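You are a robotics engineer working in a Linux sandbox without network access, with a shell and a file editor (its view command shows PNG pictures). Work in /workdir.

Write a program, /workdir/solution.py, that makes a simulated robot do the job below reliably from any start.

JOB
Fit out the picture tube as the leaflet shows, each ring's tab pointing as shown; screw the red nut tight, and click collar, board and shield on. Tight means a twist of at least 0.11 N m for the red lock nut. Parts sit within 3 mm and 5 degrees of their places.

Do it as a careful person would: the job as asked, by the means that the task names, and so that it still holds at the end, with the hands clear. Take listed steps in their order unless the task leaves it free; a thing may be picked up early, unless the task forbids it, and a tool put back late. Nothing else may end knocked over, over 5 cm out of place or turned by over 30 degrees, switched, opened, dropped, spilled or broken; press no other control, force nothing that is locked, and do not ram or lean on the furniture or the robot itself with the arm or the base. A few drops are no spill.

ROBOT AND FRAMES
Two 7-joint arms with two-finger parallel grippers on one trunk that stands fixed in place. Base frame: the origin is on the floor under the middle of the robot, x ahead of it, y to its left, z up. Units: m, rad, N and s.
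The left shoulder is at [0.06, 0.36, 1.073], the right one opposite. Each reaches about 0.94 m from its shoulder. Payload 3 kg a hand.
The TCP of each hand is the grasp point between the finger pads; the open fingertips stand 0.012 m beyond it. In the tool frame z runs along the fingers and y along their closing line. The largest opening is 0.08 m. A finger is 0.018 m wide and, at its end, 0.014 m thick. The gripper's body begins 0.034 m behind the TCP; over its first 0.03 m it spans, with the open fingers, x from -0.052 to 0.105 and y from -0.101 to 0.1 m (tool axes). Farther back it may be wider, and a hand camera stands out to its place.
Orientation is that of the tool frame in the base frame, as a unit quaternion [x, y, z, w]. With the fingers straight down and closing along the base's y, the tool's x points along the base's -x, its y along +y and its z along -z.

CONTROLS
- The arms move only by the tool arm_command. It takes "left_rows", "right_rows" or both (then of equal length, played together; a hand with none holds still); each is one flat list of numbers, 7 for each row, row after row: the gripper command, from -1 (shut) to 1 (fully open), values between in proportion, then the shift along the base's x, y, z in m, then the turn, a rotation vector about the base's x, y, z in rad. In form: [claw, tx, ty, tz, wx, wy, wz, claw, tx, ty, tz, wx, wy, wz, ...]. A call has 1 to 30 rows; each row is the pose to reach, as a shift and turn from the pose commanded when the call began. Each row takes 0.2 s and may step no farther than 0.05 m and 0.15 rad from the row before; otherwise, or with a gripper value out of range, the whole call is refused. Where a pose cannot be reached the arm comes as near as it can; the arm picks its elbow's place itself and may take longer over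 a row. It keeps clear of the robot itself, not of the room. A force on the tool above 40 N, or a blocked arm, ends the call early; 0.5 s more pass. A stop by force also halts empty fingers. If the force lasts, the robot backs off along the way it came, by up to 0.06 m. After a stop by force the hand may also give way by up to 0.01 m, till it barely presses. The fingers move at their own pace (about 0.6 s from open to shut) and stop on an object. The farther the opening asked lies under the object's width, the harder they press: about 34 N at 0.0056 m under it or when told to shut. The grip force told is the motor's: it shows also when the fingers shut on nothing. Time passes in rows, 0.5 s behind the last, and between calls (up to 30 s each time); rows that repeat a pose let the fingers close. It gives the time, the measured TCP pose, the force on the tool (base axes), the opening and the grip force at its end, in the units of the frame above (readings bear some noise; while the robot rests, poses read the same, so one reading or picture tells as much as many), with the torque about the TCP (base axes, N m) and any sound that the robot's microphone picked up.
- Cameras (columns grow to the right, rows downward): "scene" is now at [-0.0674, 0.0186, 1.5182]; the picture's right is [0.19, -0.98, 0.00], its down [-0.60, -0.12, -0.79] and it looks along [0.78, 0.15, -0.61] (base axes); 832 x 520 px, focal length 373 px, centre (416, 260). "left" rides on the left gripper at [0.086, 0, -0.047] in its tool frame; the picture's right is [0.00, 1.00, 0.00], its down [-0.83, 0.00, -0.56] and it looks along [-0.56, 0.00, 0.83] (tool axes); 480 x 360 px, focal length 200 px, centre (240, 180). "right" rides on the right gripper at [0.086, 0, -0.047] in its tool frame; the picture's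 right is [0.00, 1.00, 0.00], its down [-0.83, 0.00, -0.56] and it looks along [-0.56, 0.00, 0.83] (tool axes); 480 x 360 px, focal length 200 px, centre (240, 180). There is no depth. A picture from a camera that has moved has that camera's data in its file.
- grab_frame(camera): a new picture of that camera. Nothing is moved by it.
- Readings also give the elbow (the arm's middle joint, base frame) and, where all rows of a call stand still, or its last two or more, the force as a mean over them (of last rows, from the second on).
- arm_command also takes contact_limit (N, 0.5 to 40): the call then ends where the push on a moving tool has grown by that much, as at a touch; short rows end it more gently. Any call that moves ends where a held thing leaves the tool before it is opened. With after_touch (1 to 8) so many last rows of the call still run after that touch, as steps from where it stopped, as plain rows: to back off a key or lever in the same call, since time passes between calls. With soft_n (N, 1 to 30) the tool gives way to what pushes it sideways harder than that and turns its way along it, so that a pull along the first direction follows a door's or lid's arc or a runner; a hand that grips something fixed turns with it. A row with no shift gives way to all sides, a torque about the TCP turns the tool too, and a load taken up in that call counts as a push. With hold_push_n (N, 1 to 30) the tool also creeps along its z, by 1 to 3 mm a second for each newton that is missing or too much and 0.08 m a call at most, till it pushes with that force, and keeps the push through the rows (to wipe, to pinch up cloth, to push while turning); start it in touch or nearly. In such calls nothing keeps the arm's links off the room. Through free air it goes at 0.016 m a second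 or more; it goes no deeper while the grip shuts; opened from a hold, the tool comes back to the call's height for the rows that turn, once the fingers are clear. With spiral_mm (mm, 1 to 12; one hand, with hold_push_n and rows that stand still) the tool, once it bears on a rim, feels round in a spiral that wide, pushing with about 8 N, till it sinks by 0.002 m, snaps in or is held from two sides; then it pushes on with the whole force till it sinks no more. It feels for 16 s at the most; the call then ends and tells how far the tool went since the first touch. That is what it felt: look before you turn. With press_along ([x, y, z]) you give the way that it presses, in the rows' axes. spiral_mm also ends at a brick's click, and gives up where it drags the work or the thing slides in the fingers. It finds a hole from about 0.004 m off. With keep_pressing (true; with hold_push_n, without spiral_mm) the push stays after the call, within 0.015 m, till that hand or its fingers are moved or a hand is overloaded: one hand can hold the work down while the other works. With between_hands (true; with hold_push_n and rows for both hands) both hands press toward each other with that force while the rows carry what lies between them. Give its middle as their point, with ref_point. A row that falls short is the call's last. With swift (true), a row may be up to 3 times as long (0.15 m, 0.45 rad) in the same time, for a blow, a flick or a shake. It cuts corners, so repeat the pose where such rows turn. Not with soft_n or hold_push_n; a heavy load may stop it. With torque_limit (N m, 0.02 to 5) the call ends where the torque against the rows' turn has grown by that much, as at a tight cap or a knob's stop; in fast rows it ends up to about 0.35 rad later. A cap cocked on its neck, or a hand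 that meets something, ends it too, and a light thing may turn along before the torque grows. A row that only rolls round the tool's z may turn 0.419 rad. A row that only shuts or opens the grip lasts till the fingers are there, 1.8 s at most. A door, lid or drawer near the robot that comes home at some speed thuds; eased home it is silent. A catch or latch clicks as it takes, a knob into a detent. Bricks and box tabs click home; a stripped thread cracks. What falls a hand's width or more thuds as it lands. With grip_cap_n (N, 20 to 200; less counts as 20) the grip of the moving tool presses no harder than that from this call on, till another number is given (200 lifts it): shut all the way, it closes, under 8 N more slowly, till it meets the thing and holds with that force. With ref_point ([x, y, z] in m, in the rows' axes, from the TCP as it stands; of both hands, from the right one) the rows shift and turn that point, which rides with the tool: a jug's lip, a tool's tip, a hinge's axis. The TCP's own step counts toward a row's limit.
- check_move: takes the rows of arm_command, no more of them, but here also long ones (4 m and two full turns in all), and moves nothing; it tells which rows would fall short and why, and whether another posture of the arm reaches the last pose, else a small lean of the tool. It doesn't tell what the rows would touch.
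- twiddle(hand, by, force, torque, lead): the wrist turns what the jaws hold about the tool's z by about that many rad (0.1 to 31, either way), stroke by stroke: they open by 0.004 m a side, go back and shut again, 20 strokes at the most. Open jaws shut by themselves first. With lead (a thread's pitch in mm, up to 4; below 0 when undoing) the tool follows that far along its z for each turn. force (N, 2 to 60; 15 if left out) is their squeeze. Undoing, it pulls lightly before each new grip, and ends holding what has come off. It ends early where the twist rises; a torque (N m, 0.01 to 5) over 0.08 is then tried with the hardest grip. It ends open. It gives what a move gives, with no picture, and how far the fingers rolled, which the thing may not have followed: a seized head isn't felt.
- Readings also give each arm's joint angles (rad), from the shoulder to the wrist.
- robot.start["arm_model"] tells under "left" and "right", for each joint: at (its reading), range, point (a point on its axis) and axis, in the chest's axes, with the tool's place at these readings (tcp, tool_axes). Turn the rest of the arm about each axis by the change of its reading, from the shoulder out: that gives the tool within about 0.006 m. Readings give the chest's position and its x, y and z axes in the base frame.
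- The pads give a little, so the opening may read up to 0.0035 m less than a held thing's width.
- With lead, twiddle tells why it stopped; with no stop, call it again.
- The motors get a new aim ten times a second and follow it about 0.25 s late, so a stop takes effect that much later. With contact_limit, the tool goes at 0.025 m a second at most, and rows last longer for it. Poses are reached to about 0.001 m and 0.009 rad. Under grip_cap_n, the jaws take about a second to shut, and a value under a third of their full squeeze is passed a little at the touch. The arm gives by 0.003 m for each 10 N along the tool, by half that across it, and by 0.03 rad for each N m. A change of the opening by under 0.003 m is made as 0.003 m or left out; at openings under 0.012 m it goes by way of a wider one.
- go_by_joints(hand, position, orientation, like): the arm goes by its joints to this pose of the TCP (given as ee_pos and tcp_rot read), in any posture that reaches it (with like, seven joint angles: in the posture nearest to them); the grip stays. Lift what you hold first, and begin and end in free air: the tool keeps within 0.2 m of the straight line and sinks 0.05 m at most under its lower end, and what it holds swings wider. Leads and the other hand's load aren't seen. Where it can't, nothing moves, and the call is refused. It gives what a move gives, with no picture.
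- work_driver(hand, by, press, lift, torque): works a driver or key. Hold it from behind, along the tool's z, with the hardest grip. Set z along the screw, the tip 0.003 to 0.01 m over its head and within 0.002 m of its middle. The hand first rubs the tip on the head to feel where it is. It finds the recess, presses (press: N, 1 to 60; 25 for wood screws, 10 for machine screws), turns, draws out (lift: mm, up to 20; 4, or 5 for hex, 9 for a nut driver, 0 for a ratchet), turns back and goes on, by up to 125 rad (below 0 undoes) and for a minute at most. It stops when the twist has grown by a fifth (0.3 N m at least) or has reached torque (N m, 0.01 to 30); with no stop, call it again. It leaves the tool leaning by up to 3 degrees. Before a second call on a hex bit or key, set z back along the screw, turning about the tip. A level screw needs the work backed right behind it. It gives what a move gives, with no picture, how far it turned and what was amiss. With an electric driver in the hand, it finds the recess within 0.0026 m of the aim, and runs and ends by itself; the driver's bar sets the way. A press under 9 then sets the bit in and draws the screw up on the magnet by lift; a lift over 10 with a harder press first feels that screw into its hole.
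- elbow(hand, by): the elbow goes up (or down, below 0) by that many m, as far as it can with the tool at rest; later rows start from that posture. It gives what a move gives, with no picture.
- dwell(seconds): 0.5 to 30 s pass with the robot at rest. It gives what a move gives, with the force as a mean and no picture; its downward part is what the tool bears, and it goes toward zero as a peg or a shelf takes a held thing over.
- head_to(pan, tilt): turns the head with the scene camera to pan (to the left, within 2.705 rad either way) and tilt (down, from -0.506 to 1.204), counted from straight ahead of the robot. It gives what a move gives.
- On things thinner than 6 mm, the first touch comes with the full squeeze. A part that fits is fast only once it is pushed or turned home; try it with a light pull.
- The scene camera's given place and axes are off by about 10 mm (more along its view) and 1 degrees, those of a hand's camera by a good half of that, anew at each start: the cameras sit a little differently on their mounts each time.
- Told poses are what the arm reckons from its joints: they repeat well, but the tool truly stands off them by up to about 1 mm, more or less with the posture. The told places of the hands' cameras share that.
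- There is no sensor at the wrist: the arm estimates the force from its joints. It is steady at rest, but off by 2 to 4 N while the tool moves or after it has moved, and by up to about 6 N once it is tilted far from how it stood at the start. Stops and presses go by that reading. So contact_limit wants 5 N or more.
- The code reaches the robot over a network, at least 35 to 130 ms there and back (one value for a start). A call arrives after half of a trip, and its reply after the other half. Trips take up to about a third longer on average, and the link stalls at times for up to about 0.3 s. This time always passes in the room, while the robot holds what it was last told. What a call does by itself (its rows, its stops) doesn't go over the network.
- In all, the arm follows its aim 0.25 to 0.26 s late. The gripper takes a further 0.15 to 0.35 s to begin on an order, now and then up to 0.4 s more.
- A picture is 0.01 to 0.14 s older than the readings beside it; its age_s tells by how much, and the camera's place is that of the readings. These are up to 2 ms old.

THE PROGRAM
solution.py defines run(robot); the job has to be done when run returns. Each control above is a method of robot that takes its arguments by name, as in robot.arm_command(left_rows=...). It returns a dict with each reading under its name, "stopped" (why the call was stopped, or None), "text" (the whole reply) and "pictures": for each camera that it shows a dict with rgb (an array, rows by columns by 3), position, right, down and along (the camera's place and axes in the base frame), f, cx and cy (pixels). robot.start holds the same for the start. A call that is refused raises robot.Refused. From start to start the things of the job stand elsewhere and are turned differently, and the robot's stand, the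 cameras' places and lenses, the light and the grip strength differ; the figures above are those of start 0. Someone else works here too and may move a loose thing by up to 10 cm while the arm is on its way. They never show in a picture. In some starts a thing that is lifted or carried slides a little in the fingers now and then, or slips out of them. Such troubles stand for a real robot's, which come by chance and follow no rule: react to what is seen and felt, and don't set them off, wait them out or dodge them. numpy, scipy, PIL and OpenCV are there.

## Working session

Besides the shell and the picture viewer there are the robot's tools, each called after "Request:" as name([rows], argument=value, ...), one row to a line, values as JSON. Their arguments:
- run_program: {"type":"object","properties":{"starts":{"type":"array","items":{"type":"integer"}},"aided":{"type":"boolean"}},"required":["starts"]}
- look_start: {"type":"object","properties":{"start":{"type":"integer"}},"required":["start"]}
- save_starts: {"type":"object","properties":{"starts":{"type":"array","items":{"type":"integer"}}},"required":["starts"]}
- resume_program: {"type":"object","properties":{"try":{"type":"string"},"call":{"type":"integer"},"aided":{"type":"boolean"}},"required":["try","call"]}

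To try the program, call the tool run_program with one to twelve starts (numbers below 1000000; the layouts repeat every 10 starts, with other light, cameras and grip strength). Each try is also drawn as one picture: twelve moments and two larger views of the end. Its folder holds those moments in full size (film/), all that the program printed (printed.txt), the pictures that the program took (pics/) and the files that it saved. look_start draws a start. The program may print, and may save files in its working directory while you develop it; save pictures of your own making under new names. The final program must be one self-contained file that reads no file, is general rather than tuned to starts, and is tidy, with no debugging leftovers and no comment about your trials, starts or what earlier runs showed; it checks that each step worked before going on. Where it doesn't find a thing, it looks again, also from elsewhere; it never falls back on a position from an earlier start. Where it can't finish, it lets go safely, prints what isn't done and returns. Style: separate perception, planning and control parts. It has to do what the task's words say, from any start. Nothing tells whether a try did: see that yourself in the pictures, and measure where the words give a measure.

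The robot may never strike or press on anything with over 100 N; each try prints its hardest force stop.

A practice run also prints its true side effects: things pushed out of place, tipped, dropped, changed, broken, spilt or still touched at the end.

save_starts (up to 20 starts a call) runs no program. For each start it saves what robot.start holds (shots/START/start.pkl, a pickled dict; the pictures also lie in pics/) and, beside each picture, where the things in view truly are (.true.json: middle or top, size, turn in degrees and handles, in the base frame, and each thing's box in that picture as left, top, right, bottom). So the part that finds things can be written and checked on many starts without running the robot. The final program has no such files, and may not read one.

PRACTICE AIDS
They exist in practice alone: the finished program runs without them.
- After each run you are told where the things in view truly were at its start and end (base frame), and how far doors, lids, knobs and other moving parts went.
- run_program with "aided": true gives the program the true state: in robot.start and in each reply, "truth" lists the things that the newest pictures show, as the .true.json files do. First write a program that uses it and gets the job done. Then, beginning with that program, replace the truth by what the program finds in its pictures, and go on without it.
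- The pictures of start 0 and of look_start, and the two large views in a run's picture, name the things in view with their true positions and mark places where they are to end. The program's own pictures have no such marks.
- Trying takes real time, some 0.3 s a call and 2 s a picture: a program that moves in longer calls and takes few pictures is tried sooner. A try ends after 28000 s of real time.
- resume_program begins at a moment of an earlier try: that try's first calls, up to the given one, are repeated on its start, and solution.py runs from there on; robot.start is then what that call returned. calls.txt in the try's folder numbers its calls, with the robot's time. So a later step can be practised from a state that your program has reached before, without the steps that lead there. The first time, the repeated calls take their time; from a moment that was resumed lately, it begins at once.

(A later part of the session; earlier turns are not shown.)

```bash
cd /workdir; cat src/70_job.py
```

```text
# ======================================================================================
# The job
# ======================================================================================

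# Rounds of first views: the hand's turn outward, its lean, and how far ahead it goes.
FIRST_GLANCES = (((35, 25, 0.0), (-35, 0, 0.03)), ((0, 15, 0.06), (40, 0, 0.04)), ((-25, 25, 0.0), (15, 30, 0.04)))
# Where the cameras look in a survey: a point of the table (before its back edge, left of its
# middle), the turn of the view from the arm's direction, and its pitch from straight down.
STATIONS = {"right": ((0.36, -0.46, -40, 9), (0.26, -0.40, 10, 34), (0.40, -0.30, 40, 5), (0.29, -0.18, -10, 24)),
            "left": ((0.22, -0.02, 10, 24), (0.38, 0.02, -40, 5), (0.20, 0.21, -10, 34), (0.37, 0.26, 45, 9))}
NUT_TORQUE = 0.22  # N m: twice what counts as tight, too little to drag the rings round


class Job:
    """Fits the parts one by one, and looks before and after each step."""

    def __init__(self, robot):
        self.link = Link(robot)
        self.arms = [Arm(self.link, hand) for hand in HANDS]
        self.calibration = Calibration()
        self.scene = self.planner = None

    # Getting about and looking

    def look(self, arm):
        view = arm.view()
        self.calibration.correct(view)
        return view

    def go(self, arm, tool):
        """Takes an arm to a tool pose, with the other one out of the way."""
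        for other in self.arms:
            if other is not arm:
                self.park(other)
        arm.travel(self.planner.way(arm, tool))
        arm.raise_elbow()

    def park(self, arm):
        """Swings an arm back to its own side before drawing it in, so that its elbow stays off the wall."""
        if not arm.parked:
            rest = self.planner.rest_pose(arm)
            arm.travel(self.planner.way(arm, shifted(rest, (0.13, 0, 0))))
            arm.fold(rest)
            arm.parked = True

    def look_at(self, arm, point, distance, turn, pitch):
        """A view of a point, in a list that is empty if the arm cannot get one."""
        tool = self.planner.viewpoint(arm, point, distance, arm.chain.bearing(point) + turn * DEG, pitch * DEG)
        if tool is None:
            return []
        try:
            self.go(arm, tool)
        except Failed:
            return []
        return [self.look(arm)]

    def nearest_arm(self, point):
        return min(self.arms, key=lambda arm: norm(point - arm.chain.shoulder))

    def tour(self, turn=0):
        """Views of the whole table."""
        table, views = self.scene.table, []
        for arm in self.arms[::-1]:
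            for before, left, bearing, pitch in STATIONS[arm.hand]:
                point = apply(table.frame, np.array([table.half[0] - before, left, 0]))
                views += self.look_at(arm, point, 0.39, bearing + turn, pitch)
        return views

    def get_bearings(self):
        """Turns the hands where they are till the cameras have shown the table; returns it."""
        calibration, starts = self.calibration, [arm.aim[:3, 3] + 0.015 * UP for arm in self.arms]
        for arm in self.arms:
            calibration.add(arm.view(self.link.robot.start["pictures"][arm.hand]))
        for glances in FIRST_GLANCES:
            for arm, start, side in zip(self.arms, starts, (1, -1)):
                for turn, lean, ahead in glances:
                    arm.move(tool_pose(start + (ahead, 0, 0), side * turn * DEG, (0, lean * DEG)))
                    calibration.add(arm.view())
            table = calibration.solve() and find_table(calibration.views, calibration.points)
            if table:
                return table
        raise Failed("the table does not show in the pictures")

    def survey(self):
        """Finds how the cameras sit, the table, and all that is on it."""
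        calibration = self.calibration
        self.scene = Scene(self.get_bearings())
        self.planner = Planner(self.scene, self.arms)
        for turn in (0, 25, -25):
            for view in self.tour(turn):
                calibration.add(view)
            calibration.solve()
            self.scene.table = find_table(calibration.views, calibration.points) or self.scene.table
            find_things(self.scene, self.scene.things, calibration.views, self.scene.table)
            if not any(thing.lost for thing in self.scene.things):
                break
        if self.scene.tube.lost:
            raise Failed("the tube was not found")
        bodies = self.scene.others()
        leaflet = find_leaflet(calibration.views, calibration.points, self.scene.table, bodies)
        self.scene.fixtures = [leaflet] if leaflet else []
        self.scene.clutter = Clutter(calibration.views, self.scene.table, bodies + self.scene.fixtures)

    def find(self, thing):
        """Looks for a lost thing: on the tube and round its last place first, then all over the table."""
        scene = self.scene
        if thing.frame is not None:
            place = thing.frame[:3, 3]
            if thing.seat is not None and norm((place - scene.tube.frame[:3, 3])[:2]) < 0.05:
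                self.inspect(self.nearest_arm(place), thing)
            if thing.lost:
                area = scene.table.around(place, 0.16)
                views = [view for turn, pitch in ((-35, 15), (35, 25))
                         for view in self.look_at(self.nearest_arm(place), area.frame[:3, 3], 0.3, turn, pitch)]
                review(scene, views, area)
        for turn in (0, 30, -30):
            if thing.lost:
                review(scene, self.tour(turn), scene.table)
        if thing.lost:
            raise Missing(f"the {thing.kind.name} was not found")

    def gauge_tube(self):
        """Measures the tube closely from three sides."""
        top = apply(self.scene.tube.frame, 0.17 * UP)
        for _ in range(2):
            if self.scene.tube.lost:
                self.find(self.scene.tube)
            views = [view for turn in (60, 0, -60) for view in self.look_at(self.nearest_arm(top), top, 0.19, turn, 34)]
            track_tube(self.scene, views, 3 * MM)
            if not self.scene.tube.lost:
                self.scene.table.frame[2, 3] = self.scene.tube.frame[2, 3]
                return
        raise Failed("the tube does not show where it stood")

    # Taking and setting down

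    def hover(self, arm, part, target, opening):
        """Goes to just over the tool pose `target`, and measures the part from two sides on the way."""
        arm.opening, views = opening, []
        for tool in self.planner.glances(arm, part, target, opening):
            self.go(arm, tool)
            views.append(self.look(arm))
        confirm(self.scene, part, views)

    def approach(self, part, plan_for):
        """Hovers over a part till the pictures bear out the plan that `plan_for` makes; returns that plan."""
        plan, target = None, None
        for _ in range(6):
            if part.lost:
                self.find(part)
            if plan is None or not self.planner.still_good(part, plan):
                plan = plan_for(part)
            if plan is None:
                return None
            wanted = plan.start(self.planner.resting(part))
            if target is not None and close(wanted, target, 12 * MM, 20 * DEG) and not plan.arm.parked:
                return plan
            target = wanted
            self.hover(plan.arm, part, target, plan.opening)
            if part.lost:
                plan = target = None
        raise Failed(f"the {part.kind.name} does not show clearly enough to be taken")

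    def take(self, part, plan):
        """Grips a part from the hover over it, and lifts it."""
        arm, grasp, scene = plan.arm, plan.grasp, self.scene
        frame = self.planner.resting(part)
        target = plan.start(frame)
        tips = apply(target, fingertips(arm.opening))
        room = (tips[:, 2] - scene.floor(tips)).min()
        arm.move(raised(target, 0.025))
        arm.settle(arm.aim)
        by_touch = room < 2.5 * MM
        touched = arm.sink(target[2, 3], (room + 4 * MM) * by_touch)
        if touched and arm.height > target[2, 3] + 2.5 * MM:
            part.misses.append(grasp)
            raise Failed(f"the fingers met something on the way to the {part.kind.name}")
        if touched and by_touch:
            frame = raised(frame, arm.height + room - target[2, 3])
            arm.move(raised(arm.aim, max(room, 0.5 * MM)))
        arm.set_fingers(0)
        if not -5 * MM < arm.gap - grasp.width < 2.5 * MM:
            part.misses.append(grasp)
            arm.set_fingers(grasp.opening)
            raise Failed(f"the fingers did not close on the {part.kind.name}")
        arm.load, arm.taken_at, part.views = part, arm.aim, []
        arm.grip = squared(inverse(arm.tool) @ frame, grasp, part.kind)
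        arm.move(raised(arm.aim, 0.012), 0.006)
        arm.move(raised(arm.aim, 0.035), 0.02)
        self.check_grip(arm, self.look(arm))

    def check_grip(self, arm, view):
        grip = held_pose(self.scene, arm.load, arm.grip, view)
        if grip is not None:
            arm.grip = grip
        arm.load.frame = arm.tool @ arm.grip

    def let_go(self, arm):
        """Opens the fingers a little and lifts the hand off the part."""
        part = arm.load
        part.frame = arm.tool @ arm.grip
        arm.set_fingers(min(arm.gap + 12 * MM, 80 * MM))
        self.back_off(arm)

    def back_off(self, arm):
        arm.move(raised(arm.aim, 0.045), 0.015)

    def set_down(self, arm, goal):
        """Puts the held part down at a free spot."""
        part = arm.load
        self.go(arm, raised(goal, 0.03) @ inverse(arm.grip))
        self.check_grip(arm, self.look(arm))
        arm.move(raised(goal, 0.018) @ inverse(arm.grip))
        arm.sink(arm.aim[2, 3] - 0.018, 0.01)
        arm.move(raised(arm.aim, 0.3 * MM))
        self.let_go(arm)
        part.frame = placed_at(part.frame, np.r_[part.frame[:2, 3], goal[2, 3]])

    def drag(self, part, plan):
        """Slides a part under the shut fingertips, from the hover over it."""
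        arm, start = plan.arm, plan.start(self.planner.resting(part))
        arm.move(raised(start, 0.02))
        arm.set_fingers(0)
        if arm.sink(start[2, 3], 8 * MM) and arm.height < start[2, 3] + 6 * MM:
            site = apply(arm.aim @ inverse(plan.press), np.zeros(3))
            shares = np.linspace(0, 1, np.clip(int(norm(plan.shift) / (5 * MM)), 8, 25) + 1)
            arm.press(8, [plan.tool(site, share) for share in (0, 0, *shares, 1, 1)])
            part.frame = shifted(part.frame, plan.shift)
        part.lost, part.views = True, []
        self.back_off(arm)

    def carry_off(self, part, plan):
        if isinstance(plan, Drag):
            self.drag(part, plan)
        else:
            self.take(part, plan)
            self.set_down(plan.arm, plan.goal)

    def clear(self, part):
        """Takes away what lies on a part."""
        for _ in range(4):
            for other in self.scene.burdens(part)[:1]:
                plan = self.approach(other, lambda other: self.planner.shifting(other, part))
                if plan:
                    self.carry_off(other, plan)

    def bring_near(self, part):
        """Shifts a part till an arm can take it straight to its seat; returns that plan, with the arm over the part."""
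        for _ in range(6):
            plan = self.approach(part, self.planner.next_move)
            if plan is None:
                break
            if plan.fits:
                return plan
            self.carry_off(part, plan)
        raise Failed(f"the {part.kind.name} is out of reach")

    def lay_ready(self, part):
        """Brings a part within reach ahead of its turn."""
        if part.lost or not self.planner.fitting(part):
            self.bring_near(part)

    # Fitting

    def line_up(self, arm, turn):
        """Holds the part over its seat, turned by the pose `turn`; returns the tool pose at which to let go."""
        part, planner = arm.load, self.planner
        goal = self.scene.seat_of(part) @ turn
        height = planner.hover_height(part.kind, goal)
        self.go(arm, raised(goal, height) @ inverse(planner.carried(part, arm.grip)))
        view = self.look(arm)
        self.check_grip(arm, view)
        track_tube(self.scene, [view], 1 * MM)
        if self.scene.tube.lost:
            raise Failed("the tube does not show where it stood")
        goal, tool = self.scene.seat_of(part) @ turn, inverse(planner.carried(part, arm.grip))
        release = planner.release_pose(part.kind, goal, tool)
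        if not planner.feasible(arm, release):
            raise Failed(f"the {part.kind.name} sits badly in the fingers")
        arm.settle(raised(goal, height - 5 * MM) @ tool)
        return release

    def put_on(self, arm, release):
        """Lowers the held part over the neck and clicks it on if it is of that sort; returns whether it went on."""
        kind, level, clicks = arm.load.kind, release[2, 3], self.link.clicks

        def stuck():
            arm.sink(level, 0 if kind in (SPACER, *RINGS) else 4 * MM)
            return kind is not COIL and arm.height > level + LATEST_TOUCH.get(kind, 5 * MM)
        if stuck():
            arm.press(15 if kind in CLICKING else 8, spiral_mm=4)
            if kind not in CLICKING:
                return not stuck()
        if kind not in CLICKING:
            return True
        for _ in range(3):
            if self.link.clicks == clicks:
                arm.press(29)
            if self.link.clicks > clicks or arm.height > level + 5 * MM:
                break
            arm.regrip(1.5 * MM)
        return self.link.clicks > clicks

    def bring(self, part):
        """Takes a part from where it lies to its seat; returns the arm that did it."""
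        self.clear(part)
        plan = self.bring_near(part)
        turn = upright((0, 0, 0), yaw_of(inverse(self.scene.seat_of(part)) @ plan.goal))
        self.take(part, plan)
        for _ in range(3):
            if self.put_on(plan.arm, self.line_up(plan.arm, turn)):
                self.let_go(plan.arm)
                return plan.arm
            self.back_off(plan.arm)
        raise Failed(f"the {part.kind.name} does not go on")

    def turn_tab(self, ring):
        """Sweeps the tab of a ring on the sleeve toward its place; returns the arm that did it."""
        seat = self.scene.seat_of(ring)
        off = wrap(yaw_of(ring.frame) - yaw_of(seat))
        arm, tool = self.planner.pinch(ring, seat @ upright((0, 0, 0), off - np.clip(off, -22 * DEG, 22 * DEG)))
        arm.opening = PINCH_OPENING
        self.go(arm, raised(tool, 0.05))
        arm.settle(raised(tool, 0.03))
        if not arm.sink(tool[2, 3]):
            arm.set_fingers(0)
            arm.set_fingers(20 * MM)
        self.back_off(arm)
        return arm

    def centre(self, coil):
        """Slides the coil to the middle of the tube's base; returns the arm that did it."""
        plan = self.planner.centring(coil)
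        plan.arm.opening = plan.opening
        self.go(plan.arm, raised(plan.start(coil.frame), 0.045))
        self.drag(coil, plan)
        return plan.arm

    def tighten(self, nut):
        """Screws the nut down the sleeve till it is tight; returns the arm that did it."""
        arm, tool = self.planner.wrench(nut)
        arm.opening = 52 * MM
        self.go(arm, raised(tool, 0.045))
        track_tube(self.scene, [self.look(arm)], 1 * MM)
        tool = placed_at(tool, np.r_[self.scene.tube.frame[:2, 3], tool[2, 3]])
        arm.settle(raised(tool, 0.035))
        if arm.sink(tool[2, 3]):
            raise Failed("the fingers did not get round the nut")
        if not any(arm.twist(14, NUT_TORQUE) for _ in range(3)):
            raise Failed("the nut does not get tight")
        self.back_off(arm)
        return arm

    def inspect(self, arm, part):
        """Looks where a part has ended up on the tube; returns whether that is its place.

        At first it has to be well within what is allowed; after some mending, just within will do.
        """
        scene, seat, views = self.scene, part.seat, [self.look(arm)]
        if part.kind.period == np.pi and abs(wrap(yaw_of(part.frame) - yaw_of(scene.seat_of(part)))) > np.pi / 2:
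            seat = seat @ upright((0, 0, 0), np.pi)
        limit = min(0.6 + 0.1 * part.inspections, 1.0)
        part.inspections += 1
        for turn in (-45, 45, None):
            goal = scene.tube.frame @ seat
            frame = fitted_pose(scene, part, goal, views)
            track_tube(scene, views, 1.5 * MM, [Body(part.kind, goal if frame is None else frame)])
            off = np.inf if frame is None or scene.tube.lost else misfit(part, frame, scene.tube.frame @ seat)
            if turn is None or off < 0.8 * limit:
                break
            views += self.look_at(arm, goal[:3, 3], 0.12 + 1.5 * part.kind.radius, turn, 40)
        part.lost = frame is None
        if frame is not None:
            part.frame, part.views = frame, views
        return off < limit

    def attempt(self, part):
        """One try to fit a part, or to mend how it sits."""
        if self.scene.tube.lost:
            self.gauge_tube()
        if part.lost:
            self.find(part)
        height = self.scene.height_on_neck(part)
        if part.kind is COIL and height < 5 * MM:
            arm = self.centre(part)
        elif part.kind in RINGS and height < 3 * MM:
            arm = self.turn_tab(part)
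        elif part.kind is NUT and height < 9 * MM:
            arm = self.tighten(part)
        else:
            arm = self.bring(part)
            if part.kind is NUT:
                arm = self.tighten(part)
        if part.kind not in CLICKING and not self.inspect(arm, part):
            raise Failed(f"the {part.kind.name} is not in its place")

    def recover(self):
        """Frees the hands after a step that failed."""
        for arm in self.arms:
            if not arm.parked:
                arm.follow(line(arm.aim, raised(arm.aim, 0.04), 0.01))
            if arm.load is not None:
                self.set_down(arm, self.planner.spot_for_load(arm))

    def persist(self, step, part, tries):
        """Tries a step till it works; returns the last trouble if it never does."""
        last = None
        for _ in range(tries):
            try:
                if last:
                    self.recover()
                return step(part)
            except Failed as trouble:
                last = trouble
                if isinstance(trouble, Missing):
                    break
        with contextlib.suppress(Failed):
            self.recover()
        return last

    def run(self):
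        self.survey()
        self.gauge_tube()
        board = next(part for part in self.scene.parts if part.kind is BOARD)
        for part in self.scene.parts:
            trouble = self.persist(self.attempt, part, 8)
            if trouble:
                raise trouble
            self.scene.mount(part)
            if part.kind in (COIL, YOKE):  # while the neck is bare, the hands get past it more easily
                self.persist(self.lay_ready, board, 2)

    def withdraw(self):
        """Lets go of anything that is still held, once it is borne, and takes the hands away."""
        for arm in self.arms:
            with contextlib.suppress(Failed):
                if arm.load is not None:
                    arm.sink(self.scene.table.level)
                    self.let_go(arm)
                if self.planner:
                    self.park(arm)


def run(robot):
    job = Job(robot)
    try:
        job.run()
    except Failed as trouble:
        left = [part.kind for part in job.scene.loose] if job.scene else [kind for kind, _ in LEAFLET]
        print(f"Stopped: {trouble}. Not fitted: {', '.join(kind.name for kind in left)}.")
    job.withdraw()
```

```bash
cd /workdir; cat src/00_head.py src/20_parts.py src/40_scene.py src/42_tracking.py src/60_control.py
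```

```text
"""Fit out the picture tube: coil, yoke, rings and spacers, nut, collar, board, shield.

The file has five parts: geometry (poses, solids, the parts' shapes), perception (what
the hand cameras show), planning (reach, clearance, grasps), control (arm commands)
and the job itself.  Lengths are in metres, angles in radians, poses are 4x4 matrices.
"""
import contextlib
import functools
import itertools

import cv2
import numpy as np
from scipy import ndimage, sparse
from scipy.spatial.transform import Rotation

MM = 0.001
DEG = np.pi / 180
UP = np.array([0.0, 0.0, 1.0])
HANDS = ("left", "right")


class Failed(Exception):
    """A step did not work; the message says why."""


class Missing(Failed):
    """A thing does not show anywhere."""


@functools.lru_cache(maxsize=None)
def hand_kind(gap):
    """The palm and the fingers of a hand in its tool frame, with the fingers `gap` mm apart."""
    shape = [Box(None, (-19, 19), (-101, 101), (-100, -34))]
    for side in (-1, 1):
        shape += [Box(None, (-9.5, 9.5), sorted((side * (gap / 2 - 0.5), side * (gap / 2 + 14))), (-10, 12)),
                  Box(None, (-11, 11), sorted((side * (gap / 2 + 1), side * (gap / 2 + 26))), (-34, -8))]
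    return Kind("hand", shape)


def magnet_ring(colour):
    return Kind(f"{colour} ring", [Cone(colour, 21.3, (0, 4.2), bore=14.8),
                                   Box(colour, (20.5, 36), (-4.75, 4.75), (0, 4.2))])


TUBE = Kind("tube", [
    Box("dark", (-85.4, 85.4), (-105.4, 105.4), (1.5, 20.6)),
    Box("dark", (-83.4, 83.4), (-103.4, 103.4), (0, 22), sharp=False),
    Box("dark", (-66, 66), (-80, 80), (22, 48), sharp=False),
    Box("dark", (-56, 56), (-68, 68), (48, 66), sharp=False),
    Cone("dark", (62, 45), (66, 88), sharp=False),
    Cone("grey", (45, 30), (88, 102), sharp=False),
    Cone("grey", (30, 17), (102, 118), sharp=False),
    Cone("grey", (17, 11), (118, 131), sharp=False),
    Cone("grey", 11.1, (131, 202.5)),
    Cone("grey", (11.1, 8), (202.5, 204.5), sharp=False),
    Cone("black", 4.7, (204.5, 214.2)),
    Box("red", (-57, -46), (-9, 9), (70, 84), sharp=False),
    *(Box(colour, (31, 44.7), (-5.75, 5.75), (92, 102.8), yaw=bearing * DEG)
      for colour, bearing in (("red", 0), ("black", 120), ("black", -120)))], mistakes=[np.pi])
COIL = Kind("coil", [Loop("blue", (76.3, 96.3), 5)], np.pi)
YOKE = Kind("yoke", [
    Cone("white", 42.5, (0, 4)),
    Cone("copper", 40.5, (4, 9)),
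    Cone("copper", (40.5, 27), (9, 16.5)),
    Cone("black", 26.5, (16.5, 36)),
    Cone("white", 22, (36, 40)),
    Cone("white", 14.3, (40, 76), bore=11.5),
    Box("tan", (23, 33.7), (-11.8, 11.8), (21, 35)),
    Box("white", (40, 44), (7, 11), (-6, 3)),
    Box("white", (40, 44), (-11, -7), (-6, 3))])
RINGS = PURPLE, GREEN, YELLOW = [magnet_ring(colour) for colour in ("purple", "green", "yellow")]
SPACER = Kind("spacer", [Cone("white", 19.5, (0, 4.2), bore=14.5)], 0)
NUT = Kind("nut", [Cone("red", 19.7, (0, 9), bore=14.6)], 0)
COLLAR = Kind("collar", [Cone("steel", 15.7, (8.8, 9), bore=11.3), Cone(None, 15.7, (0, 8.8), bore=11.3)], 0)
BOARD = Kind("board", [
    Cone("black", 9, (0, 13)),
    Box("brown", (-33, 33), (-28, 28), (13, 14.5)),
    Box("black", (-18, 6), (-17, 17), (14.5, 18.5)),
    Box("white", (25.7, 32.3), (-12, 12), (14.5, 22.5)),
    Cone("blue", 2.5, (14.5, 22.5), at=(28, 21)),
    Cone("blue", 2.5, (14.5, 22.5), at=(28, -21))], mistakes=[np.pi])
SHIELD = Kind("shield", [Box("steel", (-13.8, 13.8), (-18.8, 18.8), (13.4, 13.6)),
                         Box(None, (-13.8, 13.8), (-18.8, 18.8), (0, 13.4))], np.pi, [np.pi / 2])
POSTS = Kind("posts", [Cone("black", radius, z, at=(x, y)) for x in (14, -54) for y in (-100, -33.3, 33.3, 100)
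                       for radius, z in ((16, (8, 16)), (14, (16, 18.5)))])
TRAY = Kind("ring board", [Box(None, (-92.5, 92.5), (-135, 135), (0, 8)), *POSTS.shape], np.pi)

# The leaflet: each part with its place in the tube's frame, in the order of fitting.
LEAFLET = [(kind, upright(np.array([x, 0, z]) * MM, yaw * DEG)) for kind, x, z, yaw in (
    (COIL, 0, 22, 0), (YOKE, 0, 104, 0),
    (PURPLE, 0, 144, -90), (SPACER, 0, 148.2, 0),
    (GREEN, 0, 152.4, 0), (SPACER, 0, 156.6, 0),
    (YELLOW, 0, 160.8, 90), (SPACER, 0, 165, 0),
    (NUT, 0, 169.2, 0), (COLLAR, 0, 180, 0), (BOARD, 0, 205, 0), (SHIELD, -6, 219.7, 0))]
CLICKING = (COLLAR, BOARD, SHIELD)
# The shiny parts take on the colours around them; these stand-ins keep only what does not change.
SHINY = {COLLAR: Kind("collar", [Cone(None, 15.7, (0, 9), bore=11.3)], 0),
         SHIELD: Kind("shield", [Box(None, (-13.8, 13.8), (-18.8, 18.8), (0, 13.6)),
                                 *(Cone("hole", 1.35, (13.5, 13.7), at=(7 * x, 7 * y))
                                   for x in range(-1, 2) for y in range(-2, 3))], np.pi)}
FLAT_TOPS = {BOARD: 18.5 * MM, SHIELD: 13.6 * MM}  # where fingertips can press on their middles
LATEST_TOUCH = {YOKE: 30 * MM, COLLAR: 5 * MM}  # how far over its seat a well-aimed part may first bear
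THREAD_START = 174 * MM  # where the nut's underside meets the thread
LOWEST_OVER_NECK = 183.5 * MM  # the lowest tool point at which the palm clears the neck
FINGERTIP = 12.4 * MM  # beyond the tool point


class Part(Body):
    """A thing of the job.  `views` holds the views taken of it where it now lies."""

    def __init__(self, kind, seat=None):
        super().__init__(kind, None)
        self.seat, self.lost, self.views, self.misses, self.inspections = seat, True, [], [], 0


class Scene:
    """What is known of the table and of all that is on it."""

    def __init__(self, table):
        self.table, self.clutter, self.fixtures = table, None, []
        self.tube, self.tray = Part(TUBE), Part(TRAY)
        self.parts = [Part(kind, seat) for kind, seat in LEAFLET]
        self.loose = list(self.parts)

    @property
    def things(self):
        return [self.tube, *self.loose, self.tray]

    def others(self, *without):
        return [thing for thing in self.things if thing.frame is not None and thing not in without]

    def seat_of(self, part):
        return self.tube.frame @ part.seat

    def height_on_neck(self, part):
        """How far over its seat a part sits round the neck; infinite if it is elsewhere."""
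        offset = part.frame[:3, 3] - self.seat_of(part)[:3, 3]
        return offset[2] if norm(offset[:2]) < 8 * MM else np.inf

    def burdens(self, part):
        """The loose parts that lie on a part or against it."""
        return [other for other in self.loose if other is not part and other.frame is not None
                and part.distance(apply(other.frame, other.kind.skin), 0.01).min() < 3 * MM
                and other.frame[2, 3] > part.frame[2, 3] - 3 * MM]

    def mount(self, part):
        """From now on the part counts as a piece of the tube."""
        self.loose.remove(part)
        shape = self.tube.kind.shape + [Moved(solid, part.seat) for solid in part.kind.shape]
        self.tube.kind = Kind(TUBE.name, shape, TUBE.period, TUBE.mistakes)

    def floor(self, points):
        """The level of the table or the ring board under each point."""
        on_tray = self.tray.frame is not None and Area(self.tray.frame, TRAY.shape[0].high[:2]).inset(points) > -MM
        return self.table.level + TRAY.shape[0].high[2] * on_tray

    def distance(self, points, without=None, reach=0.1):
        """The distance of points from all but the floor; beyond `reach`, a lower bound of it.

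        Walls are assumed behind the table and a little beyond its ends.  Till the things on it
        are mapped, the whole table counts as covered.
        """
        local = apply(inverse(self.table.frame), points)
        distances = np.minimum(self.table.half[0] - local[:, 0], self.table.half[1] + 0.23 - np.abs(local[:, 1]))
        if self.clutter is None:
            return np.minimum(distances, np.maximum(local[:, 2] - 0.24, -self.table.inset(points)))
        bodies = self.others(without, self.tray) + self.fixtures
        if self.tray.frame is not None:
            bodies.append(Body(POSTS, self.tray.frame))
        return np.min([distances, self.clutter.distance(points), *(body.distance(points, reach) for body in bodies)], 0)


SEARCH_ORDER = [kind.name for kind in (TUBE, COIL, YOKE, BOARD, *RINGS, NUT, SPACER, COLLAR, TRAY, SHIELD)]


def find_things(scene, things, views, area):
    """Searches an area for some lost things, the plainest first."""
    for name in SEARCH_ORDER:
        wanted = [thing for thing in things if thing.lost and thing.kind.name == name]
        if wanted:
            known = [thing for thing in scene.things if not thing.lost]
            taken = [thing for thing in known if not {thing.kind, wanted[0].kind} & {TRAY, COIL}]
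            for thing, fit in zip(wanted, search(wanted[0].kind, views, area, known, taken, len(wanted))):
                thing.frame, thing.views, thing.lost = fit.frame, list(fit.views), False


def review(scene, views, area):
    """Checks that the things in an area show at their places, and searches it for those that do not."""
    for thing in scene.others():
        if area.inset(thing.frame[:3, 3]) > 0:
            near = best_views(views, thing.frame[:3, 3], 2)
            doubt = [MM, MM, MM, 0.2 * DEG, 0.2 * DEG, 0.5 * DEG]
            if near and not Fit(thing.kind, near, thing.frame, doubt, others=scene.others(thing), search=False).good:
                thing.lost = True
    if views:
        find_things(scene, scene.things, views, area)


def confirm(scene, part, views):
    """Measures a loose part anew in close views; it counts as lost if it is not where it was."""
    kind = SHINY.get(part.kind, part.kind) if np.isfinite(scene.height_on_neck(part)) else part.kind
    options = dict(others=scene.others(part), turned=kind is YOKE)
    fit = measure(kind, views, part.frame, 4 * MM, **options)
    moved = norm(fit.frame[:3, 3] - part.frame[:3, 3])
    part.lost = not fit.good or moved > 12 * MM
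    if not part.lost:
        part.views = views + part.views[:3] * bool(moved < 5 * MM)
        whole = measure(kind, part.views, fit.frame, 1.5 * MM, **options)
        part.frame = (whole if whole.support > 0.8 * fit.support else fit).frame


def level_axes(tool, point):
    """A pose at `point` with y along the hand's closing line and x level."""
    across = unit(np.cross(tool[:3, 1], UP))
    frame = pose(point)
    frame[:3, :3] = np.c_[across, tool[:3, 1], np.cross(across, tool[:3, 1])]
    return frame


def held_pose(scene, part, grip, view):
    """The pose of a held part in the tool frame, or None if it does not show there."""
    pivot = level_axes(view.tool, apply(view.tool, 7 * MM * UP))
    spin = 1 if part.kind.period else 0.01
    doubts = {"firm": [1 * MM, 0.3 * MM, 0.5 * MM, 0.7 * DEG, 2 * DEG, 2 * DEG * spin],
              "slid": [4 * MM, 0.5 * MM, 4 * MM, 1.5 * DEG, 12 * DEG, 5 * DEG * spin]}
    if part.kind is COIL:
        doubts["firm"][3:], doubts["slid"][3:] = np.array([(6, 2, 3), (12, 8, 6)]) * DEG
    kind = SHINY.get(part.kind, part.kind)
    firm, slid = (Fit(kind, [view], view.tool @ grip, doubt, pivot, scene.others(part)) for doubt in doubts.values())
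    fit = slid if slid.merit - 0.02 * slid.surprise ** 2 > firm.merit + 0.12 else firm
    return inverse(view.tool) @ fit.frame if fit.good else None


def track_tube(scene, views, slack, hidden_by=()):
    """Measures the tube anew where it stands; it counts as lost if it is not there."""
    doubt = [slack, slack, slack if slack > 2 * MM else 0.05 * MM, 0.02 * DEG, 0.02 * DEG, 5 * slack]
    fit = Fit(scene.tube.kind, views, scene.tube.frame, doubt, others=[*scene.others(scene.tube), *hidden_by], search=slack > 2 * MM)
    scene.tube.lost = fit.merit < 0.75
    if not scene.tube.lost:
        scene.tube.frame = fit.frame


def fitted_pose(scene, part, goal, views):
    """Where a part that was brought to the tube has ended up, or None if it is not on the tube."""
    def fit(height, side, rise, tilt, turn):
        doubt = [side, side, rise, tilt, tilt, turn if part.kind.period else 0.1 * DEG]
        return Fit(part.kind, views, raised(goal, height), doubt, others=scene.others(part))
    play = 3 * MM if part.kind in (COIL, SHIELD) else 0.8 * MM
    lean = min(10 * DEG, 8 * MM / part.kind.radius) if part.kind in (COIL, BOARD, SHIELD) else 1 * DEG
    fits = [fit(0.0, play / 2, 1.5 * MM, 0.7 * DEG, 5 * DEG)]
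    fits[0].merit += 0.1
    fits += [fit(height, play, 5 * MM, lean, 15 * DEG) for height in (8 * MM, 20 * MM, 34 * MM)]
    best = max(fits, key=lambda fit: fit.merit + fit.good)
    return best.frame if best.good else None


def misfit(part, frame, goal):
    """How far a part is from its place; 1 is about as much as is allowed."""
    step = step_between(goal, frame)
    aside = norm(step[:2]) if part.kind is COIL else 0  # the neck centres all the others
    turn = abs(wrap(step[5], part.kind.period)) if part.kind.period else 0
    return max(aside / (2.7 * MM), abs(step[2]) / (4.5 * MM), norm(step[3:5]) / (6 * DEG), turn / (4.7 * DEG))


# ======================================================================================
# Control
# ======================================================================================

class Link:
    """The line to the robot; it keeps the latest readings and counts the clicks that were heard."""

    def __init__(self, robot):
        self.robot, self.readings, self.clicks = robot, robot.start, 0

    def call(self, control, **arguments):
        try:
            reply = getattr(self.robot, control)(**arguments)
        except self.robot.Refused as refusal:
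            raise Failed(f"{control} was refused: {refusal}") from refusal
        if "left_ee_pos" in reply:
            self.readings = reply
        self.clicks += "heard: snap" in reply["text"]
        return reply


class Arm:
    """One arm with its hand and camera.

    `aim` is the pose that it was last told, `opening` the finger gap that it was last told,
    `load` the part that it holds, `grip` that part's pose in the tool frame, and `taken_at`
    the tool pose at which it took it.
    """

    GIVE = 0.62 * MM  # how far the aim lies beyond the tool for each newton of a push

    def __init__(self, link, hand):
        self.link, self.hand = link, hand
        start = link.readings
        chest = pose(start["chest position"], Rotation.from_matrix(np.transpose(start["chest axes"])).as_rotvec())
        self.chain = Chain(start["arm_model"][hand], chest)
        self.aim, self.opening = self.tool, self.gap
        self.mount = inverse(self.tool) @ camera_pose(start["pictures"][hand])
        self.load, self.grip, self.taken_at, self.parked = None, None, None, False

    def _read(self, name):
        return np.array(self.link.readings[f"{self.hand}_{name}"], float)

    @property
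    def tool(self):
        return pose(self._read("ee_pos"), Rotation.from_quat(self._read("tcp_rot")).as_rotvec())

    @property
    def height(self):
        return self.tool[2, 3]

    @property
    def joints(self):
        return self._read("joint angles")

    @property
    def gap(self):
        return float(self._read("finger_gap"))

    @property
    def force(self):
        return self._read("contact_force")

    def view(self, picture=None):
        if picture is None:
            picture = self.link.call("grab_frame", camera=self.hand)["pictures"][self.hand]
        return View(picture, self.hand, camera_pose(picture) @ inverse(self.mount), self.gap)

    def _send(self, steps, **options):
        """Plays rows, given as steps from the aim, and keeps the aim true to the arm."""
        claw = float(np.clip(self.opening / 0.04 - 1, -1, 1))
        rows = [float(number) for step in steps for number in (claw, *step)]
        reply = self.link.call("arm_command", **{f"{self.hand}_rows": rows}, **options)
        self.aim, self.parked = nudged(self.aim, steps[-1]), False
        off = step_between(self.aim, self.tool)
        if reply["stopped"] or norm(off[:3]) > 2 * MM:
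            self.aim = nudged(self.aim, np.r_[off[:3], off[3:] * (1 if norm(off[3:]) > 0.02 else 0.2)])
        else:
            self.aim = nudged(self.aim, 0.15 * off)
        if self.load is not None and self.opening == 0 and ("thing left" in reply["text"] or self.gap < 3 * MM):
            self.load.frame, self.load.lost = self.tool @ self.grip, True
            name, self.load = self.load.kind.name, None
            raise Failed(f"the {name} slipped out of the fingers")
        return reply

    def follow(self, tools, **options):
        """Goes through tool poses; returns the reason if it was stopped on the way."""
        tools = list(tools)
        while tools:
            steps, last = [], self.aim
            while tools and len(steps) < 30 and (not steps or norm(steps[-1][3:]) < 2.6):
                step = step_between(last, tools[0])
                excess = max(norm(step[:3]) / 0.048, norm(step[3:]) / 0.146)
                last = nudged(last, step / np.ceil(excess)) if excess > 1 else tools.pop(0)
                steps.append(step_between(self.aim, last))
            reply = self._send(steps, **options)
            off = step_between(last, self.tool)
            if reply["stopped"] or norm(off[:3]) > 0.012 or norm(off[3:]) > 0.08:
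                return reply["stopped"] or "it fell short"
        return None

    def travel(self, tools):
        """Goes through tool poses in free air and comes to rest."""
        trouble = self.follow([*tools, tools[-1]])
        if trouble:
            raise Failed(f"the {self.hand} arm did not get through ({trouble})")

    def fold(self, tool):
        """Goes by the joints to a pose close by, which undoes any twist that the arm has gathered."""
        self.link.call("go_by_joints", hand=self.hand, position=tool[:3, 3].tolist(),
                       orientation=Rotation.from_matrix(tool[:3, :3]).as_quat().tolist(),
                       like=self.chain.solve(tool[None])[0][0].tolist())
        self.aim = self.tool

    def move(self, tool, step=0.04):
        self.travel(line(self.aim, tool, step))

    def settle(self, tool):
        """Goes to a pose close by, as exactly as it can."""
        self.move(tool)
        for _ in range(2):
            off = step_between(self.tool, tool)
            if norm(off[:2]) < 0.3 * MM and norm(off[3:]) < 0.5 * DEG:
                break
            self._send([0.7 * off] * 2)

    def sink(self, level, beyond=0.0):
        """Lowers the tool gently to a level or `beyond` it; returns whether a touch stopped it.

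        After a touch well over that level it goes on for as long as it gets deeper.
        """
        for _ in range(4):
            before = self.height
            goal = raised(self.aim, min(level - beyond - self.aim[2, 3], 0))
            if self.follow(line(self.aim, goal, 3 * MM), contact_limit=6) is None:
                return False
            if self.height < level + 2.5 * MM or self.height > before - 2 * MM:
                break
        return True

    def set_fingers(self, opening):
        self.opening = opening
        self._send([np.zeros(6)] * 2)
        if opening > 0:
            self.load = None

    def regrip(self, height):
        """Takes a new hold a little higher on the part between the fingers, which must bear on something."""
        part, frame = self.load, self.tool @ self.grip
        self.set_fingers(self.gap + 6 * MM)
        self.move(raised(self.aim, height))
        self.set_fingers(0)
        self.load, self.grip = part, inverse(self.tool) @ frame

    def press(self, force, tools=None, **options):
        """Pushes straight down for two seconds or while going through poses, then eases off."""
        steps = [step_between(self.aim, tool) for tool in tools] if tools else [np.zeros(6)] * 10
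        if not self._send(steps, hold_push_n=force, press_along=[0, 0, -1], **options)["stopped"]:
            self._send([np.r_[UP * self.GIVE * self.force[2] * share, 0, 0, 0] for share in (0.5, 0.9, 0.9)])

    def twist(self, angle, torque):
        """Screws on what lies between the jaws; returns whether the torque was met."""
        reply = self.link.call("twiddle", hand=self.hand, by=angle, force=15, torque=torque, lead=1.0)
        self.aim, self.opening = self.tool, self.gap
        return "rose to the torque" in reply["text"]

    def raise_elbow(self):
        """Brings the elbow back up, where the planner expects it, if it has swung aside."""
        upright_elbow = self.chain.forward(self.chain.solve(self.aim[None])[0])[1][0, 3]
        if upright_elbow[2] - self._read("elbow")[2] > 0.015:
            self.link.call("elbow", hand=self.hand, by=0.15)
```

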